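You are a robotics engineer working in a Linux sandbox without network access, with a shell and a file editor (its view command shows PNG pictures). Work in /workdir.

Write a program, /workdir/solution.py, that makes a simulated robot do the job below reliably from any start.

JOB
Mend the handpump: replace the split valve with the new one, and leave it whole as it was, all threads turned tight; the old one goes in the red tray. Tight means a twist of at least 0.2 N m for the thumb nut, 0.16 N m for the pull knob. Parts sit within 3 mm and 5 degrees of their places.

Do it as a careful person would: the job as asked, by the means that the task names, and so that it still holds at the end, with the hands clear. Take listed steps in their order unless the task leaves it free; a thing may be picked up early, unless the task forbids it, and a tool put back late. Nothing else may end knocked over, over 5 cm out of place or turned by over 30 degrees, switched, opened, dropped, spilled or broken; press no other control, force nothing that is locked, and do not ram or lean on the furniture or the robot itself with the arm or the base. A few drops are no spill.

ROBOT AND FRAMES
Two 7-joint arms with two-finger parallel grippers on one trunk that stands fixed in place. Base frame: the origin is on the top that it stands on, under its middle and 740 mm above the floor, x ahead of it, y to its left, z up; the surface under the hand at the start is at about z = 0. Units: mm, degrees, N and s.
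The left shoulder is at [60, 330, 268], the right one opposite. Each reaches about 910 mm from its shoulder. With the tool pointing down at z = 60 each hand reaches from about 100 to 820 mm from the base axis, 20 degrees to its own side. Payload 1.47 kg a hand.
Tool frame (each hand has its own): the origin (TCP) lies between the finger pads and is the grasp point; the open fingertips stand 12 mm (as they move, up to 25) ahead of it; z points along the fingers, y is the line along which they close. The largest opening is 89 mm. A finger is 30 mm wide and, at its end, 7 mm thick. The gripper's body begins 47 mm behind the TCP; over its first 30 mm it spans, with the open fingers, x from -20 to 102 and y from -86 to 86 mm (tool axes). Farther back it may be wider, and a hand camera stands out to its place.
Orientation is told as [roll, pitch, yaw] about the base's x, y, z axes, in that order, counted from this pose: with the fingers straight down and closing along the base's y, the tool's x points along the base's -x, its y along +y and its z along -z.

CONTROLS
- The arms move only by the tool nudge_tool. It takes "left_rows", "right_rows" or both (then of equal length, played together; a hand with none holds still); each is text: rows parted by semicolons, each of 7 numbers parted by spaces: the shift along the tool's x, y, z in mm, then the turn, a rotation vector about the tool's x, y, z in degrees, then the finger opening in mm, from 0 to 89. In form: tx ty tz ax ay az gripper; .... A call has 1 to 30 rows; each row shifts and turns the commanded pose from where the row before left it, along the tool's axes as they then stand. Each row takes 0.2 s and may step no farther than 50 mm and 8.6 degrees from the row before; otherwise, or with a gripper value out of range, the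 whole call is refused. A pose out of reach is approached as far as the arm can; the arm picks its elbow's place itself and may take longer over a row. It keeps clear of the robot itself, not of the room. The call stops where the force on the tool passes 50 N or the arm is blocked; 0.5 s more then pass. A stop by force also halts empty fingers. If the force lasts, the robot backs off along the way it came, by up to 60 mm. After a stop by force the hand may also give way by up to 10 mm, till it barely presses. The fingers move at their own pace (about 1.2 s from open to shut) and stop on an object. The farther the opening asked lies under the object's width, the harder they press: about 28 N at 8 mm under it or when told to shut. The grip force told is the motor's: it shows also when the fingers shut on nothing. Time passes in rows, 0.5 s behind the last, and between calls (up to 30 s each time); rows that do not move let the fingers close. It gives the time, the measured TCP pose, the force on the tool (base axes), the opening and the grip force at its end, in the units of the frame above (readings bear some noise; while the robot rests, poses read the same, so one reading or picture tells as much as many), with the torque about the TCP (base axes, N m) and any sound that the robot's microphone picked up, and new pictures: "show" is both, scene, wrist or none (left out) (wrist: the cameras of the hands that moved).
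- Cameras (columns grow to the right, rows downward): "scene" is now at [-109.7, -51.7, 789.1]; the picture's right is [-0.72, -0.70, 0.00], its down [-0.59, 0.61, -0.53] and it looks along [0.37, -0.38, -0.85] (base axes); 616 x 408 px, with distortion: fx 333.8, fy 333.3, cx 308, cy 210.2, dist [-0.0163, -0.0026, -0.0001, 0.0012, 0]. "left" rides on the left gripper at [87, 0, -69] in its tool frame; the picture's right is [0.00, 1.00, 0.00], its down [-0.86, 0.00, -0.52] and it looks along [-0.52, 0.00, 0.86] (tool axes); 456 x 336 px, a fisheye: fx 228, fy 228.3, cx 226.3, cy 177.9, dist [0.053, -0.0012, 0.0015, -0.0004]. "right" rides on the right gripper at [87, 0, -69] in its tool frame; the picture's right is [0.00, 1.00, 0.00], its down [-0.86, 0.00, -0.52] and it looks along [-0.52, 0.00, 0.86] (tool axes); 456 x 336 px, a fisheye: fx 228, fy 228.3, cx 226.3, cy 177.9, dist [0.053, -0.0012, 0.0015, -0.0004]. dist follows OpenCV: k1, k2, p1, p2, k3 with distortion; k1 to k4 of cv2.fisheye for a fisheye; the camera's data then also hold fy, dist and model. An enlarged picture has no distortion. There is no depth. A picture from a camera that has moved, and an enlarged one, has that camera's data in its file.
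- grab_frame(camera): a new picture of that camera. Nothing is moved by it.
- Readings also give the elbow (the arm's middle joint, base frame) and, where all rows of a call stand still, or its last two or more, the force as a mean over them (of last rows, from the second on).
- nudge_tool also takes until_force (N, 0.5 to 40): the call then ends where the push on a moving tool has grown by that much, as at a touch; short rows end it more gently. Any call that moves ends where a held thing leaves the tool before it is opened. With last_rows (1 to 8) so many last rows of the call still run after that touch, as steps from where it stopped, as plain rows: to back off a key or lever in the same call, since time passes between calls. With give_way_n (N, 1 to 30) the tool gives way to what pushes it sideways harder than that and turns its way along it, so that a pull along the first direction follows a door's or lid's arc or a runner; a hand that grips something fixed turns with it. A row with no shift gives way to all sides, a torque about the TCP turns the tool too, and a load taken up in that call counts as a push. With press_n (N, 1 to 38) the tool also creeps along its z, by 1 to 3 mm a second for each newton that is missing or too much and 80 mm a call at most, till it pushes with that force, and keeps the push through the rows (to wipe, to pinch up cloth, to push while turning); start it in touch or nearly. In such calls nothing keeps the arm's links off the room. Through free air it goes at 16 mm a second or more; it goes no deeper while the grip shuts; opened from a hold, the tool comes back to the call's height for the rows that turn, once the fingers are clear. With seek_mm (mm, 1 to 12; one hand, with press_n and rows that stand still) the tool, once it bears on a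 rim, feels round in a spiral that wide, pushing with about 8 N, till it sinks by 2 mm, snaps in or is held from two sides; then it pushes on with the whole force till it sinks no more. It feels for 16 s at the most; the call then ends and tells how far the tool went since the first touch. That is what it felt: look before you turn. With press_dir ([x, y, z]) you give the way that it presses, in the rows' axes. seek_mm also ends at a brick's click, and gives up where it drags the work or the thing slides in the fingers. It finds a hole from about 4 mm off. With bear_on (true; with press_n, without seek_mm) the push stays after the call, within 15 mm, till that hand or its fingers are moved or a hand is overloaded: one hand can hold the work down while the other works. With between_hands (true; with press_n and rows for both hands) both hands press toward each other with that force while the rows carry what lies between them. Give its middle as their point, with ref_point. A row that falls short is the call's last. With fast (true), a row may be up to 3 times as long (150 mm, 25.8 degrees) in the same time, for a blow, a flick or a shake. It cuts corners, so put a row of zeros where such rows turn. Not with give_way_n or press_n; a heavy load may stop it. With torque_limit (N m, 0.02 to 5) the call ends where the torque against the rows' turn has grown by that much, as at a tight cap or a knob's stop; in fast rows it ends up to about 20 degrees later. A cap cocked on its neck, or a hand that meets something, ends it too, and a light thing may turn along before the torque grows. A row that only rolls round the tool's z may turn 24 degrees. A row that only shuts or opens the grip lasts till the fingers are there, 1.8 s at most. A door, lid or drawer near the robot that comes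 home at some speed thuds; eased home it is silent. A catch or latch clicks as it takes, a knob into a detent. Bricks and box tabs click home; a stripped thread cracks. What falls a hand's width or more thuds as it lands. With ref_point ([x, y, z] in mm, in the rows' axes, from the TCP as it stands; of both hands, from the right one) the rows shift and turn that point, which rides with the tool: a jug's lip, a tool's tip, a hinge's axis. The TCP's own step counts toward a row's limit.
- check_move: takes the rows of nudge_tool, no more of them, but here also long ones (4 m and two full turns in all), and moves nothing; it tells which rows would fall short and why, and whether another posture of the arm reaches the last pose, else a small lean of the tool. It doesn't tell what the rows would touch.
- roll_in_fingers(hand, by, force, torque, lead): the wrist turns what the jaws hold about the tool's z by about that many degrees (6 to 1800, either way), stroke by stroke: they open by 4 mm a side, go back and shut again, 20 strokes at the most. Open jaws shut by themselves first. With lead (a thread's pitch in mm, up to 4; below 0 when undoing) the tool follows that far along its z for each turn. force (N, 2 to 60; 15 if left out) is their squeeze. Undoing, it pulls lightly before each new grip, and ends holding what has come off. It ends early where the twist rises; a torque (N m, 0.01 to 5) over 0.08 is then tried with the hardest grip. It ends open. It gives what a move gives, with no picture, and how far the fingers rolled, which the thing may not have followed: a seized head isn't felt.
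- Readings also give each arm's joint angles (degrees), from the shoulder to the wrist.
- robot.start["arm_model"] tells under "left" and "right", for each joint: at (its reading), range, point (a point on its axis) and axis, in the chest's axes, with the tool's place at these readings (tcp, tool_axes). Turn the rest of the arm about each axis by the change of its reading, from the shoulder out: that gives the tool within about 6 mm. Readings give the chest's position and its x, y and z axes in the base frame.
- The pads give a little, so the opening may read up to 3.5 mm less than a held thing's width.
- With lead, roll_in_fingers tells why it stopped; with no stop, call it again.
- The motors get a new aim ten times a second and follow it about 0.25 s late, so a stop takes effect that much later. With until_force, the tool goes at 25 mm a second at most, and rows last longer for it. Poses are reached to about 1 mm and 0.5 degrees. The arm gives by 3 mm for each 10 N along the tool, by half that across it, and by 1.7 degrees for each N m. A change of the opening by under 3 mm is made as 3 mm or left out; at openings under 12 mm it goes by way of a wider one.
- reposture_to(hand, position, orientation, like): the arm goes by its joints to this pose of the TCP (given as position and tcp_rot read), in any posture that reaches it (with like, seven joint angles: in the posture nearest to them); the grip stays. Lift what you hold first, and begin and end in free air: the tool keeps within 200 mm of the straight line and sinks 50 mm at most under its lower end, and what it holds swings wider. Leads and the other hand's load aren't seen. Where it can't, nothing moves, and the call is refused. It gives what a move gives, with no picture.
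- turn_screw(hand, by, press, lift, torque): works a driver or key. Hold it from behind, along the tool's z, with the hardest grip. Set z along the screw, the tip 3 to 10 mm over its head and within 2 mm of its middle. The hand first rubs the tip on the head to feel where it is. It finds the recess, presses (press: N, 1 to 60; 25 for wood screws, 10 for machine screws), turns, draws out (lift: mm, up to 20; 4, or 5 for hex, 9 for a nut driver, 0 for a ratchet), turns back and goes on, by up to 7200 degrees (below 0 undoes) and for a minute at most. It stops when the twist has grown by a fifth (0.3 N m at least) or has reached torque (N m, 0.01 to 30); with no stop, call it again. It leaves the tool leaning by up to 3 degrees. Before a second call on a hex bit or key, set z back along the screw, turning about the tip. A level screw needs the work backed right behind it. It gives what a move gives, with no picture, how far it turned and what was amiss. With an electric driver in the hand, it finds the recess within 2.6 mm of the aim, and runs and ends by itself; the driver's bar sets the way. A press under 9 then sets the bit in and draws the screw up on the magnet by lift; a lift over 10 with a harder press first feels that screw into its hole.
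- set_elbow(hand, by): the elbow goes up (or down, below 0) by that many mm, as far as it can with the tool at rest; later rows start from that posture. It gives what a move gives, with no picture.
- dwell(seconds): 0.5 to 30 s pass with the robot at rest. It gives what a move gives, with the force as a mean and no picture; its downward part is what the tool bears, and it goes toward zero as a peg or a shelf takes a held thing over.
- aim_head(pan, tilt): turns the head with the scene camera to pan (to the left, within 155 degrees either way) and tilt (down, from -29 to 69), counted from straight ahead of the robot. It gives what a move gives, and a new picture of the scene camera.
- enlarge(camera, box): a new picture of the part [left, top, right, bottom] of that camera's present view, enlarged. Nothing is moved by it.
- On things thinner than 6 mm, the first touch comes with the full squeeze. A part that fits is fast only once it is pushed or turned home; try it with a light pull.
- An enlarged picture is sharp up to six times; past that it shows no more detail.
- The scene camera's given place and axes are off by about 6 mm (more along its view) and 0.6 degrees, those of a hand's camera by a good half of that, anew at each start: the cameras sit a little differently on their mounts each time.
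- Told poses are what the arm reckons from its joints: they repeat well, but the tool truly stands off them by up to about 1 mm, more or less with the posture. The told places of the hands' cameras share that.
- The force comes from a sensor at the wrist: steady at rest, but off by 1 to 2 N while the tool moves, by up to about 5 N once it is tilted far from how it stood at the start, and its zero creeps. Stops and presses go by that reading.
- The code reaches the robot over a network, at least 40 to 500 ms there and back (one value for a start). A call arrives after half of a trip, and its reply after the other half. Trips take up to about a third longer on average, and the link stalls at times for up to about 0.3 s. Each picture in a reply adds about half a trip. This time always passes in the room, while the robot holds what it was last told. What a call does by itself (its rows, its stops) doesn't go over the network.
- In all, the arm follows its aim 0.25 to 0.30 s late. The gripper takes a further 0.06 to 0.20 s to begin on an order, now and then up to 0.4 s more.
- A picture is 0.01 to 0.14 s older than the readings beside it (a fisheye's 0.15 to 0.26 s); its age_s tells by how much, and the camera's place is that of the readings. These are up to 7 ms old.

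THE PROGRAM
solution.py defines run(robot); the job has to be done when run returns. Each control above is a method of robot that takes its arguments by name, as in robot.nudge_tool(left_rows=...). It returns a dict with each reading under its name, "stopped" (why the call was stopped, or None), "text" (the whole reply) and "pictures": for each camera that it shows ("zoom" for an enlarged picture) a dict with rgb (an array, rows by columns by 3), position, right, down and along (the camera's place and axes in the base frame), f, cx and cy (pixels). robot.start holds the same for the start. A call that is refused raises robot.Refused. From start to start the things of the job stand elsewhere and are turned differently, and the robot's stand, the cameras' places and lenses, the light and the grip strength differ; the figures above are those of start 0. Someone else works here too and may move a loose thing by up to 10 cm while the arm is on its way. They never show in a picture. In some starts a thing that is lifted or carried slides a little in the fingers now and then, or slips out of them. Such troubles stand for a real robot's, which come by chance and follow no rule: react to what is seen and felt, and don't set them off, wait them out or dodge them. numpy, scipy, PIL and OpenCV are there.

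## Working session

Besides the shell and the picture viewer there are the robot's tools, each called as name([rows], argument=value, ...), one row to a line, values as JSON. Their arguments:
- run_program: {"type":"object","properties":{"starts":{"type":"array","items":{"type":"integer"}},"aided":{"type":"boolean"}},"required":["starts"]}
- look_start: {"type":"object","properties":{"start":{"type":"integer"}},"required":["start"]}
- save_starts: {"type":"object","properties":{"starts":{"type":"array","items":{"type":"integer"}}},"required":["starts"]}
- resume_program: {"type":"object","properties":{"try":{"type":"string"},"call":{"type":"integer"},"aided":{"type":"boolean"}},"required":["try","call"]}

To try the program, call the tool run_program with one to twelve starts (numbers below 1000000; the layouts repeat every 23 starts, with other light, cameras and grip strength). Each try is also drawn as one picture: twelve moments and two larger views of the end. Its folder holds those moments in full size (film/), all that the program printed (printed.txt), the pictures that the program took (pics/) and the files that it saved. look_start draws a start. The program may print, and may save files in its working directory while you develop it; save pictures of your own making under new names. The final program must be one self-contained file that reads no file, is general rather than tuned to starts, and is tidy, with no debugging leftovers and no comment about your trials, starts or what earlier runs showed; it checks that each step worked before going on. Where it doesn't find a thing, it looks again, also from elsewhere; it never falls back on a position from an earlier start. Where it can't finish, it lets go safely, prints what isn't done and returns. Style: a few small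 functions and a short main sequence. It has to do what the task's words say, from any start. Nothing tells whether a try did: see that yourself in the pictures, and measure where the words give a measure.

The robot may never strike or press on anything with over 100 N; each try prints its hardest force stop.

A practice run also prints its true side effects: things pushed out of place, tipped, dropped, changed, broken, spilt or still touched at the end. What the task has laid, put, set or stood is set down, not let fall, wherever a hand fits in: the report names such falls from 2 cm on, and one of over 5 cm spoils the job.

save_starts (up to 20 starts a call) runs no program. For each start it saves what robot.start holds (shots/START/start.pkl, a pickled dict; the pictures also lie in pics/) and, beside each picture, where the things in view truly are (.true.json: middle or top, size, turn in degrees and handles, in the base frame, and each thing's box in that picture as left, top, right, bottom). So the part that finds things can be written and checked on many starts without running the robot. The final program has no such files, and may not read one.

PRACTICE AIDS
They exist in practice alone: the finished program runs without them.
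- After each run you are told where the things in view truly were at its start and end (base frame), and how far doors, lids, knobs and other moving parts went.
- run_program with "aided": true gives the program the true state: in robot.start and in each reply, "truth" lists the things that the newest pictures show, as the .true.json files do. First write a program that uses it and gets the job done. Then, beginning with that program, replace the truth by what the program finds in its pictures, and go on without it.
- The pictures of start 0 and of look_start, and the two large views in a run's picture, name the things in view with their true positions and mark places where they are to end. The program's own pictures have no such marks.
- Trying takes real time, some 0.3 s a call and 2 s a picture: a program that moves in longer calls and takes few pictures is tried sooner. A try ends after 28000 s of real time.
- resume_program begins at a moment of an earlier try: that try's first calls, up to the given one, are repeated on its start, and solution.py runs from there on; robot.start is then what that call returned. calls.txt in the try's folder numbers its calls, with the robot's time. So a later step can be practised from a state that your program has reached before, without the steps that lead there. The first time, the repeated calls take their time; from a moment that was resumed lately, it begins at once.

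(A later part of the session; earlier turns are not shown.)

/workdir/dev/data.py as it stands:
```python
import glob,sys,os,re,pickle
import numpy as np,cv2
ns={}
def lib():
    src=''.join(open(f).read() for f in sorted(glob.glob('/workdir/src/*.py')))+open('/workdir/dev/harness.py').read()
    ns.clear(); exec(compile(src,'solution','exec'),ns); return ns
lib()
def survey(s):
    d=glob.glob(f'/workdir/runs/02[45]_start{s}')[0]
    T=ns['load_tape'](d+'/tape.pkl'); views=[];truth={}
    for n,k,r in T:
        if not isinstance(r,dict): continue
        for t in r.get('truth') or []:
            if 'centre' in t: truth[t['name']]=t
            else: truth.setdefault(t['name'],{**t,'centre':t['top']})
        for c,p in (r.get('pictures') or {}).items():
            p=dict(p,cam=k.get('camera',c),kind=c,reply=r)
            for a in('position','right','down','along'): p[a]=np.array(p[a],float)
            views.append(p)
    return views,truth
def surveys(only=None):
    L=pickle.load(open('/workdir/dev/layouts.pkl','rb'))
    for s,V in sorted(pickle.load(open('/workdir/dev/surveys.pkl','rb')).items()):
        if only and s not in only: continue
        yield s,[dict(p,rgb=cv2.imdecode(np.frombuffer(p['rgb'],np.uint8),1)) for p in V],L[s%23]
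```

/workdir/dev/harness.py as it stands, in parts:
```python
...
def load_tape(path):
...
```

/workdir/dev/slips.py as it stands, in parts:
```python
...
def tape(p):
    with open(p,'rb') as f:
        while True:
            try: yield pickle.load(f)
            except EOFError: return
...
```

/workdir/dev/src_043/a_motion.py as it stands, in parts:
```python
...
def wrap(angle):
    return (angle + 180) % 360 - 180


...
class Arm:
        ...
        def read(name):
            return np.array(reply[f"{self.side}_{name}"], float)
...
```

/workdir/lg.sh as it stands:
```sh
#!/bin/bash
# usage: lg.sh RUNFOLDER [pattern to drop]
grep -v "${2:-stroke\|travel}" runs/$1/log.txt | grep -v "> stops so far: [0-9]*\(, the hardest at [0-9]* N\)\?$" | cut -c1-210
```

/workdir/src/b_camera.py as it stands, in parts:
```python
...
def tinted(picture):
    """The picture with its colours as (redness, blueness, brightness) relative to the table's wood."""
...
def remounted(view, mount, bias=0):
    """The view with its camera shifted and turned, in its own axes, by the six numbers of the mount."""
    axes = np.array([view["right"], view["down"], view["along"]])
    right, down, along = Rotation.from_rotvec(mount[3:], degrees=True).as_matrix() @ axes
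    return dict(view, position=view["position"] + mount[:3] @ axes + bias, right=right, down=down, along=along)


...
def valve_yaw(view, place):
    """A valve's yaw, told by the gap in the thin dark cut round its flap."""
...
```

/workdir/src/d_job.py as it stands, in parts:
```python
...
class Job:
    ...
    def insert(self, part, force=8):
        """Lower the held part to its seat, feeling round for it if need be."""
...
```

```bash
cd /workdir; ./lg.sh 047_start99 "stroke\|bears\|rings" | grep -A50 "let go new valve" | cut -c1-190 | head -56; ./lg.sh 047_start98 "bears\|rings\|travel" | grep -B8 -A8 "fingers missed" | cut -c1-150 | head -22
```

```text
 827.0 #358 let go new valve [ 177.1 -205.1   59.5  167.8   -3. ] dz 0.5 w 15.6 F [0.2 0.1 0.1] phi -59 J [-76. -66. 181.]
 836.8 #362  tuck [138. -97. -32. 150. -37. 125.  18.]
 843.1 #363  travel [ 176.6 -205.3  129.6  -78.1   -3. ] J [ 111. -100.  -54.  171.  -55.  109.    2.]
 843.1 #365 locate new valve [ 177.  -206.5   24. ]
 867.7 #373  travel [ 588.5 -284.5  146.   184.9    0. ] J [ 140.  -24. -130.  109.  -23.   57.   16.]
 867.7 #375 locate barrel [ 589.4 -284.1    0. ]
 876.5 #381  travel [ 589.4 -284.1  106.   180.1    0. ] J [ 148.  -26. -139.  111.  -22.   51.   20.]
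 888.2 #388 took barrel [ 589.2 -284.5   90.7 -180.     0. ] w 52.1 shift -0.16 F [ 0.2 -0.1 -2.5]
 895.6 #390  tuck [ 152.   74. -158.  132.   25.  118. -111.]
 906.5 #391  travel [ 176.7 -205.5  124.  -438.2    0. ] J [ 168.  106. -125.  174.   57.  109. -109.]
 936.9 #404  travel [ 264. -524.   91.  150.    0.] J [ 106.   28. -146.  164.   24.   42.  -30.]
 942.7 #406   feel 64.0 4 True 75.9 F [-0.1 -0.1 -2.2]
 942.7 #406 let go barrel [ 265.  -523.5   75.9  149.8    0. ] dz -0.1 w 52.1 F [-0.1 -0.1 -2.2] phi 13 J [  24. -143.  165.]
 953.7 #413  travel [ 265.1 -523.6  146.   136.7    0. ] J [ 124.   33. -167.  160.    9.   52.   -8.]
 953.7 #415 locate barrel [ 265.2 -523.3    0. ]
 963.0 #421  travel [ 265.2 -523.3  106.   509.9    0. ] J [ 117.   28. -158.  164.   14.   44.  -24.]
 971.4 #425 took barrel [ 264.8 -523.3   91.4  150.1    0. ] w 52.1 shift -0.38 F [ 0.   0.  -2.1]
 978.1 #427  tuck [ 154.   89. -149.  152.   34.  113. -113.]
 984.8 #428  travel [ 176.7 -205.7  124.  -437.9    0. ] J [ 168.  104. -125.  174.   56.  108. -109.]
1003.2 #438 !! travel the arm was stopped: out of reach
1017.3 #443  travel [ 588. -284.   91.  180.    0.] J [ 48.  30. -48. 112.  29.  51. -15.]
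1022.7 #445   feel 64.0 4 True 76.8 F [-0.1 -0.2 -2.1]
1022.7 #445 let go barrel [ 588.5 -282.9   76.8 -179.7    0. ] dz 0.8 w 52.1 F [-0.1 -0.2 -2.1] phi -5 J [ 32. -46. 112.]
1032.4 #452  travel [ 588.9 -282.9  146.   185.1    0. ] J [ 43.  21. -42. 110.  17.  55. -12.]
1032.4 #454 locate barrel [ 589.1 -282.4    0. ]
1041.2 #460  travel [ 589.1 -282.4  106.   180.1    0. ] J [ 28.  22. -25. 112.  12.  48.  -3.]
1052.9 #467 took barrel [ 589.1 -283.2   91.8  179.9    0. ] w 52.1 shift -0.09 F [ 0.  -0.2 -2.4]
1061.8 #470  tuck [ 77. -61. -12. 135. -11. 106. -34.]
1072.7 #471  travel [ 176.7 -205.4  124.   -78.3    0. ] J [ 67. -72. -26. 179. -25.  73. -35.]
1083.4 #477   feel 99.0 8 True 104.3 F [-0.4 -0.3 -1.8]
1083.4 #477 let go barrel [ 177.  -205.3  104.3  -78.3    0. ] dz 0.3 w 52.1 F [-0.4 -0.3 -1.8] phi 55 J [-72. -35. 181.]
1105.5 #487  travel [540.5 -92.6 235.  206.3   0. ] J [ 38.  13. -13. 100.   3.  67.  -2.]
1105.5 #489 locate head [542.5 -91.1   0. ]
1113.9 #494  travel [542.5 -91.1 195.  224.5   0. ] J [ 36.  15. -10. 104.   3.  61. -20.]
1128.6 #503 took head [ 542.9  -91.5  184.7 -135.7    0. ] w 39.1 shift 0.48 F [-0.1 -0.2 -8. ]
1141.3 #506  travel [ 176.6 -205.3  345.  -495.3    0. ] J [ 43. -61.   2. 141.   2. 100.  -1.]
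1174.6 #536   feel 310.0 3 True 321.1 F [-0.2 -0.1 -7.7]
1174.6 #536  thread_head False [-1.5 -3.7]
1197.9 #554   feel 310.0 3 False 311.1 F [-0.3  0.1 -8. ]
1205.5 #556   feel 275.0 3 False 275.1 F [-0.1 -0.4 -7.8]
1207.1 #557  thread_head True [-1.95 -1.36]
1213.2 #559   feel 249.5 4 True 255.3 F [-0.2 -0.5 -7.9]
1228.4 #566  wind (0.24, 60) True 0.29 -142.8
1229.5 #567 let go head [ 176.6 -205.2  208.  -135.7    0. ] dz 0.0 w 39.1 F [0.  0.  0.4] phi -3 J [-69.   3. 166.]
1253.5 #576  travel [ 492.8 -210.7  101.   195.4    0. ] J [ 25.   7. -10. 132.   2.  41.  -1.]
1253.5 #578 locate second thumb nut [ 492.6 -210.6    0. ]
1261.9 #583  travel [ 492.6 -210.6   61.   170.2    0. ] J [ 29.  12. -14. 133.   5.  35.  21.]
1274.1 #590 took second thumb nut [ 492.4 -209.9   46.4  170.2    0. ] w 23.6 shift 0.36 F [-0.3  0.1  0. ]
1288.9 #594  travel [ 139.7 -168.3  205.5  -45.1    0. ] J [ 71. -66.  -6. 166.  -5.  80. -66.]
1297.3 #598   feel 180.5 4 True 185.3 F [-0.4 -0.1  0.6]
1297.3 #598 let go second thumb nut [ 140.1 -168.5  185.3  -45.4    0. ] dz -0.2 w 23.6 F [-0.4 -0.1  0.6] phi 71 J [-66.  -6. 169.]
 999.0 #542  gauge second thumb nut 1.6 188.0
1003.4 #544   stroke -1 148.3 yaw -40 F [ 0.5 -2.4  5.4] T 0.02 w 23.7 
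1008.6 #546   stroke -1 148.0 yaw -40 F [-2.5  1.2  2. ] T -0.01 w 24.4 
1013.6 #548   stroke -1 147.8 yaw -40 F [-2.7  1.5  1.7] T 0.02 w 25.2 
1018.2 #550   stroke -1 147.5 yaw -40 F [-2.2  0.5  4.1] T 0.0 w 25.2 
1030.3 #558   feel 183.5 3 True 188.6 F [0.  0.1 0.7]
1034.5 #561  gauge second thumb nut 0.6 188.0
1051.8 #570 locate first thumb nut [360.3  88.3   0. ]
1067.1 #582 !! pick_up the fingers missed the first thumb nut
1075.0 #590 not seen first thumb nut [360.3  88.3   0. ]
1090.8 #601 locate first thumb nut [387.2   3.2   0. ]
1106.4 #613 took first thumb nut [387.6   3.3  45.9 170.2   0. ] w 23.7 shift 0.76 F [-0.2  0.2 -0.5]
1123.2 #622   feel 180.5 4 True 185.4 F [-0.2  0.1  0.8]
1123.2 #622 let go first thumb nut [ 101.1  -68.6  185.4 -134.5    0. ] dz -0.1 w 23.7 F [-0.2  0.1  0.8] phi -36 J [-41.   0. 159.]
1135.4 #632   feel 183.5 3 True 195.4 F [-0.4 -0.2  0.8]
1139.6 #635  gauge first thumb nut 7.6 187.8
1144.3 #637   stroke -1 154.3 yaw -40 F [-0.4 -1.1  3.1] T 0.02 w 23.7 
```

```bash
cd /workdir; for r in 047_start100 047_start92 047_start93 047_start94 047_start101; do grep -h " pump \|felt\|new valve" runs/$r/log.txt | cut -c1-110; echo; done; grep -l "leant\|blocked" runs/047_*/log.txt
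```

```text
  67.1 #59 pump right [ 248.4 -275.6    0. ] 314.9 mount [-0.28 -1.45 -1.7  -0.17  0.22  0.1 ] [([180], 0), ([
  83.6 #66 locate new valve [ 244.3 -522.3    0. ]
 474.7 #240 felt [ 248.1 -275.3    0. ] -45.0 [-0.36  0.31  0.  ]
 653.0 #334 locate new valve [ 243.8 -521.7    0. ]
 669.3 #346 took new valve [ 243.9 -521.1   49.8   58.8    0. ] w 15.6 shift -0.55 F [-0.3  0.5 -1.1]
 690.1 #354 let go new valve [ 247.5 -275.    61.8  167.8    0. ] dz 2.8 w 15.6 F [0.2 0.  1.1] phi -29 J [-47
 699.2 #361 locate new valve [ 247.3 -274.9   24. ]

  63.6 #64 pump right [ 177.  -205.3    0. ] 315.1 mount [ 1.6 -0.1  5.7  0.1  0.1  0.1] [([180], 0), ([0], 0)
  80.1 #71 locate new valve [ 250.9 -476.2    0. ]
 466.1 #237 felt [ 176.8 -205.1    0. ] -45.0 [-0.17  0.22  0.  ]
 642.6 #323 locate new valve [ 251.  -476.2    0. ]
 657.8 #333 took new valve [ 250.9 -476.5   50.4 -133.2   -3. ] w 15.6 shift 0.01 F [-0.7  0.4 -0.4]
 678.8 #342 let go new valve [ 177.5 -205.    59.2  -78.3   -3. ] dz 0.2 w 15.6 F [-0.6  0.4  0.6] phi 55 J [-
 687.6 #349 locate new valve [ 177.3 -205.2   24. ]

  66.0 #59 pump right [ 246.9 -275.     0. ] 315.2 mount [-3.2 -0.9  1.1 -0.3 -0.  -0.1] [([180], 0), ([180], 
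  82.5 #66 locate new valve [ 368.3 -386.6    0. ]
 477.4 #237 felt [ 247.4 -275.4    0. ] -44.9 [ 0.44 -0.45  0.  ]
 662.3 #329 locate new valve [ 369.4 -386.9    0. ]
 676.3 #339 took new valve [ 369.5 -387.    50.5   86.7    0. ] w 15.6 shift 0.07 F [ 0.   0.4 -1.2]
 697.7 #346 let go new valve [ 248.  -275.7   59.1  102.     0. ] dz 0.1 w 15.6 F [-0.2  0.5  0.2] phi -94 J [
 706.8 #353 locate new valve [ 247.3 -274.8   24. ]

  73.9 #60 pump right [179.9  29.    0. ] 270.1 mount [ 0.4  3.6 -0.2 -0.4  0.2  0.1] [([0], 0), ([0], 0), ([-
  94.7 #68 locate new valve [229.2 -87.1   0. ]
 500.1 #239 felt [180.3  29.4   0. ] -90.2 [0.4 0.4 0. ]
 677.5 #324 locate new valve [229.4 -86.8   0. ]
 697.6 #336 took new valve [229.  -86.3  50.2 122.2   0. ] w 15.6 shift -0.34 F [ 0.6  0.6 -1.4]
 726.2 #347 let go new valve [181.1  26.9  58.5 -57.1   0. ] dz -0.5 w 15.6 F [ 0.7 -1.4  5.7] phi 52 J [  1. 
 737.9 #354 locate new valve [179.8  28.3  24. ]

  63.5 #61 pump right [ 177.2 -202.8    0. ] 314.7 mount [ 1.2  1.9 -2.7  0.2 -0.1 -0. ] [([180], 0), ([0], 0)
  80.6 #68 locate new valve [ 267.7 -522.7    0. ]
 462.7 #234 felt [ 177.1 -204.2    0. ] -44.6 [-0.03 -1.36  0.  ]
 656.1 #329 locate new valve [ 267.8 -524.     0. ]
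 670.7 #341 took new valve [ 267.6 -524.3   50.9  146.    -3. ] w 15.5 shift 0.14 F [ 0.   0.  -0.5]
 693.8 #349 let go new valve [ 176.9 -203.6   59.6  -77.5   -3. ] dz 0.6 w 15.5 F [-0.3  0.7  0.4] phi 55 J [-
 702.9 #356 locate new valve [ 177.1 -205.3   24. ]
```

```bash
cd /workdir; cat > dev/c17.py <<'E'
import sys,glob,re; sys.path.insert(0,'/workdir/dev')
from data import *
globals().update(ns)
D={}; V=[]
for d in sorted(glob.glob('/workdir/runs/039_*')+glob.glob('/workdir/runs/04[137]_*')):
    txt=open(d+'/log.txt').read()
    for m in re.finditer(r'let go (\w+ \w+|barrel)[^\[]*\[([^\]]*)\] dz (\S+)',txt):
        z=float(m[2].split()[2]); n=m[1]
        if n=='new valve' and z>50 or n=='barrel' and z>95 or 'thumb' in n and z>150: D.setdefault(n[-5:],[]).append(float(m[3]))
    pm=re.search(r'felt \[[^\]]*\] (\S+)',txt)
    L=[(int(m[1]),np.array(m[2].split(),float)) for m in re.finditer(r'#(\d+) locate new valve \[([^\]]*)\]',txt)]
    if not pm: continue
    T=load_tape(d+'/tape.pkl'); mt=np.array(re.search(r'mount \[([^\]]*)\]',txt)[1].split(),float)
    b=np.array(re.search(r'felt .*\[([^\]]*)\]',txt)[1].split(),float)
    for i,p in L[1:]:
        v=remounted(tinted(T[i][2]['pictures']['zoom']),mt,b); tr=[t for t in T[i][2].get('truth') or [] if t['name']=='new valve']
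        V.append((d[14:],i,p,float(pm[1]),tr[0]['yaw'] if tr else None,dict({k:x for k,x in v.items() if k!='rgb'},tint=v['tint'].astype(np.float16))))
pickle.dump(V,open('/workdir/dev/valveviews.pkl','wb'))
for k,x in D.items(): print(k,np.sort(x)[[0,1,2,len(x)//2]],np.sort(x)[-8:])
E
python3 dev/c17.py 2>&1 | head; cat > dev/c18.py <<'E'
import sys; sys.path.insert(0,'/workdir/dev')
from data import *
globals().update(ns)
V=pickle.load(open('/workdir/dev/valveviews.pkl','rb'))
for v in V: v[5]['tint']=v[5]['tint'].astype(np.float32)
print('seat meas-pump',[(d[:3]+d[9:],round(wrap(valve_yaw(v,p)-py))) for d,i,p,py,t,v in V if p[2]>5 and d>'047'])
print('meas-true table',[round(wrap(valve_yaw(v,p)-t)) for d,i,p,py,t,v in V if t is not None and p[2]<5])
print('meas-true seat',[round(wrap(valve_yaw(v,p)-t)) for d,i,p,py,t,v in V if t is not None and p[2]>5])
print('all seat',sorted(round(wrap(valve_yaw(v,p)-py)) for d,i,p,py,t,v in V if p[2]>5))
E
python3 dev/c18.py | head; grep -c SEEK runs/039_*/log.txt runs/04[137]_*/log.txt | grep -v ":0"
```

```text
valve [-0.8 -0.7 -0.6  0. ] [0.5 0.6 0.6 0.6 1.4 2.3 2.7 2.8]
arrel [-0.7 -0.6 -0.5  0.1] [0.3 0.3 0.4 0.4 0.4 0.5 0.5 0.9]
thumb [-2.8 -2.8 -1.3 -0.3] [0.4 0.4 0.6 0.6 0.6 0.8 1.3 1.9]
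seat meas-pump [('047100', 4), ('047101', 2), ('047102', -1), ('047103', -1), ('04792', -2), ('04793', -1), ('04794', 2), ('04795', 1), ('04796', 1), ('04797', 1), ('04798', -1), ('04799', 0)]
meas-true table [-1, -1, -2, -1, 1, 0, -1, -1, 0, -1, -1, 0, -1, -1, -1, 1, 1, -1, -2, -2, -2, 0, 0, -1, -1, 0]
meas-true seat [0, 0, 0, 0, -1, 0, -1, -1, 0, -2, 1, -1, 0, -1, -2, 1]
all seat [-2, -2, -2, -2, -2, -2, -1, -1, -1, -1, -1, -1, 0, 0, 0, 0, 0, 0, 0, 0, 1, 1, 1, 1, 1, 1, 1, 1, 1, 1, 1, 1, 1, 1, 2, 2, 3, 3, 4]
runs/043_start40/log.txt:1
runs/047_start100/log.txt:1
runs/047_start101/log.txt:1
runs/047_start94/log.txt:1
```

```bash
cd /workdir; wc -l src/*.py; cat src/a_motion.py
```

```text
  223 src/a_motion.py
  203 src/b_camera.py
  126 src/c_bench.py
  556 src/d_job.py
 1108 total
"""Mend the handpump: open it, swap the split valve for the new one, close it and tighten its threads."""
from contextlib import suppress
from dataclasses import dataclass, replace

import cv2
import numpy as np
from scipy import ndimage, optimize, signal
from scipy.spatial.transform import Rotation

# The pump, in mm. Its two tie rods lie on a line through its axis; heights are above the table.
ROD_SPAN, ROD_TOP, PITCH = 52, 166, 1.25
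THREAD_START, NUT_HOME = 154.5, 147
HEAD_RISE, EAR_TOP = 46.5, 21
FOOT_BOLTS = [(along, across) for along in (-69, 69) for across in (-31, 31)]
NUT_TWIST, KNOB_TWIST = 0.3, 0.24
TRAY = 120, 96

# A pose of the tool is (x, y, z, yaw, tilt). The tilt is about the line of the jaws; above 0 it lifts the camera's side.
UP, TURN, TILT = np.eye(5)[2:]
LEAN = -15  # the tilt that keeps the wrist out where the work is close to the arm's base

# The hand as discs: offset toward its camera, along its jaws and toward the arm's base; radius; height over the TCP.
HAND = [(0, 0, 0, 34, -26), (0, 55, 0, 26, 20), (0, -55, 0, 26, 20), (0, 0, 0, 60, 42), (92, 0, 0, 20, 47),
        (-45, 0, 0, 30, 80), (0, 0, 0, 45, 130), (0, 0, 76, 55, 185), (0, 0, 160, 55, 210)]
GIVE = np.array([0.15, 0.15, 0.3])  # mm by which the arm gives for each newton
SHUNNED = 245  # an arm does not get this close to the other's base
XS, YS, TALL = np.arange(-300, 750, 4.0), np.arange(-800, 800, 4.0), 280


class Trouble(Exception):
    """A step did not work."""


def require(condition, complaint):
    if not condition:
        raise Trouble(complaint)


def wrap(angle):
    return (angle + 180) % 360 - 180


def heading(angle):
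    return np.stack([np.cos(np.radians(angle)), np.sin(np.radians(angle))], -1)


def bearing(vector):
    return np.degrees(np.arctan2(vector[..., 1], vector[..., 0]))


def apart(a, b):
    return np.linalg.norm(np.asarray(a)[..., :2] - np.asarray(b)[..., :2], axis=-1)


def at_height(pose, z):
    return np.r_[pose[:2], z, pose[3:]]


def tool_axes(roll, pitch, yaw):
    return Rotation.from_euler("xyz", [roll, pitch, yaw], degrees=True).as_matrix() @ np.diag([-1.0, 1.0, -1.0])


def eased(steps):
    """Fractions of a way of so many steps, with shorter ones at both ends."""
    count = int(np.ceil(steps))
    if count < 2:
        return np.ones(1)
    pace = np.r_[0.35, 0.7, np.ones(count - 2), 0.7, 0.35]
    return np.cumsum(pace) / pace.sum()


# ---------------------------------------------------------------- moving

class Arm:
    """One arm with its hand and the camera on it."""

    def __init__(self, robot, side):
        self.robot, self.side = robot, side
        model = robot.start["arm_model"][side]
        self.base, self.roll_sense = np.array(model["point"][0][:2]), np.sign(model["axis"][6][2])
        self.other_base = self.base * (1, -1)
        self.mount, self.bias, self.grip = np.zeros(6), np.zeros(3), 89
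        self.note(robot.start)
        self.sync()

    def note(self, reply):
        """Take in the readings. Tilts go in steps of 3 degrees, so that their scatter does not build up."""
        def read(name):
            return np.array(reply[f"{self.side}_{name}"], float)
        self.lean = read("tcp_rot")[:2]
        self.pose = np.r_[read("position"), read("tcp_rot")[2], 3 * round(self.lean[1] / 3)]
        self.force = np.array(reply.get(f"{self.side}_mean force", read("contact_force")), float)
        self.twist, self.width, self.joints = read("ft_torque")[2], float(read("width")), read("joint angles")
        return reply

    def sync(self):
        self.aim, self.aim_lean = self.pose.copy(), self.lean.copy()

    def wrist_angle(self, pose):
        """0 where the hand's camera faces away from the arm's base."""
        return wrap(pose[..., 3] - bearing(pose[..., :2] - self.base) - 180)

    def wrist_place(self, pose):
        return pose[..., :2] + 247 * np.sin(np.radians(pose[..., 4:])) * heading(pose[..., 3])

    def stretch(self, pose):
        """How far the wrist is from the shoulder. Under 115 mm, the elbow would swing down over the table."""
        return np.hypot(apart(self.wrist_place(pose), self.base) - 76, pose[..., 2] + 247 * np.cos(np.radians(pose[..., 4])) - 268)

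    def facing(self, xy, z, wrist):
        return np.r_[xy[:2], z, bearing(xy[:2] - self.base) + 180 + wrist, 0]

    def rows(self, poses, grips):
        """The rows that lead the commanded pose through these poses, as a call's argument."""
        rows, place, axes = [], self.aim[:3], tool_axes(*self.aim_lean, self.aim[3])
        for pose, grip in zip(poses, grips):
            goal = tool_axes(0, pose[4], pose[3])
            turn = Rotation.from_matrix(axes.T @ goal).as_rotvec(degrees=True)
            rows.append(" ".join(f"{v:.3f}" for v in (*axes.T @ (pose[:3] - place), *turn, grip)))
            place, axes = pose[:3], goal
        return {f"{self.side}_rows": "; ".join(rows)}

    def play(self, poses, grips=None, **options):
        """Run through the poses; tells whether a touch or twist asked for in the options ended it."""
        poses = np.array(poses, float)
        grips = np.broadcast_to(self.grip if grips is None else grips, len(poses))
        for i in range(0, len(poses), 30):
            part = poses[i:i + 30]
            reply = self.note(self.robot.nudge_tool(**self.rows(part, grips[i:i + 30]), **options))
            self.aim, self.aim_lean, self.grip = part[-1].copy(), np.r_[0, part[-1, 4]], grips[i:i + 30][-1]
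            if reply["stopped"] or "out of reach" in reply["text"] or np.linalg.norm(self.pose[:3] - self.aim[:3]) > 8:
                self.sync()
                why = reply["stopped"] or "out of reach"
                upset = any(words in why for words in ("left the tool", "blocked", "out of reach"))
                require(options and not upset, f"the arm was stopped: {why}")
                return True
        return False

    def line(self, goal, step):
        """Poses along a straight line, which starts and ends gently."""
        change = goal - self.aim
        change[3] = wrap(change[3])
        return self.aim + np.outer(eased(max(np.linalg.norm(change[:3]) / step, np.hypot(*change[3:]) / 8)), change)

    def arc(self, stops, step):
        """Poses that lead round the arm's base through the stops, the wrist staying within its range."""
        polar = np.array([[apart(pose, self.base), bearing(pose[:2] - self.base), pose[2], self.wrist_angle(pose), pose[4]]
                          for pose in (self.aim, *stops)])
        roll = self.joints[6] * self.roll_sense
        polar[0, 3] = roll + wrap(polar[0, 3] - roll)
        legs = []
        for start, change in zip(polar, np.diff(polar, axis=0)):
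            length = np.linalg.norm([change[0], np.radians(change[1]) * (start[0] + max(change[0], 0)), change[2]])
            legs.append(start + np.outer(eased(max(length / step, np.hypot(change[1] + change[3], change[4]) / 8)), change))
        radius, angle, z, wrist, tilt = np.vstack(legs).T
        return np.c_[self.base + radius[:, None] * heading(angle), z, angle + 180 + wrist, tilt]

    def fly(self, poses):
        """Run through free air, where the readings tell how far the commanded pose has drifted."""
        self.play(poses)
        self.aim[:3] += 0.5 * (self.pose[:3] - self.aim[:3])
        self.aim[3] += 0.5 * wrap(self.pose[3] - self.aim[3])
        self.aim_lean = 0.5 * (self.aim_lean + self.lean)

    def swing_out(self, radius, angle):
        if self.aim[2] < 400:
            self.level(400)
        self.fly(self.arc([self.facing(self.base + radius * heading(angle), 430, 0)], 45))

    def level(self, z, step=30):
        self.fly(self.line(at_height(self.aim, z), step))

    def centre(self, goal):
        for _ in range(4):
            self.fly(self.line(goal, 15))
            if apart(self.pose, goal) < 0.35:
                break

    def feel(self, goal, force, step=1.5):
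        """Go straight toward the goal; tells whether something stopped the tool, twice in the same place."""
        touch = np.inf
        while self.play(self.line(goal, step), until_force=force):
            if np.linalg.norm(self.pose[:3] - touch) < 0.6:
                return True
            touch = self.pose[:3]
        return False

    def seek(self):
        """Feel round for the hole that the held thing has missed."""
        self.note(self.robot.nudge_tool(**self.rows([self.aim] * 3, [self.grip] * 3), press_n=8, seek_mm=4))
        self.sync()

    def jaws(self, opening):
        self.play([self.aim] * 2, [self.grip, opening])

    def bears(self):
        """The steady downward pull on the tool."""
        self.play([self.aim] * 3)
        return -self.force[2]

    def raise_elbow(self):
        self.note(self.robot.set_elbow(hand=self.side, by=200))

    def tuck_elbow(self):
        """Close to its base the arm gets low only with the elbow swung to its left."""
        if self.joints[2] > -10:
            like = self.joints + (self.joints[2] + 30) * np.array([0.6, 0, -1, 0, -1, 0, 0.6])
            self.note(self.robot.reposture_to(hand=self.side, position=self.aim[:3].tolist(), like=like.tolist(),
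                                              orientation=[0, float(self.aim[4]), float(wrap(self.aim[3]))]))

    def reaches(self, poses):
        return "every row is in reach" in self.robot.check_move(**self.rows(poses, [self.grip] * len(poses)))["text"]

    def frame(self):
        return self.robot.grab_frame(camera=self.side)["pictures"][self.side]

    def close_up(self, point, span):
        """An enlarged picture of what lies within the span round a point."""
        frame = self.frame()
        pixels = project(frame, point + span * np.c_[heading(np.arange(0, 360, 45)), np.zeros(8)])
        box = np.clip(np.r_[pixels.min(0), pixels.max(0)], 0, frame["rgb"].shape[1::-1] * 2)
        zoom = self.robot.enlarge(camera=self.side, box=box.astype(int).tolist())["pictures"]["zoom"]
        return remounted(tinted(zoom), self.mount, self.bias)
```

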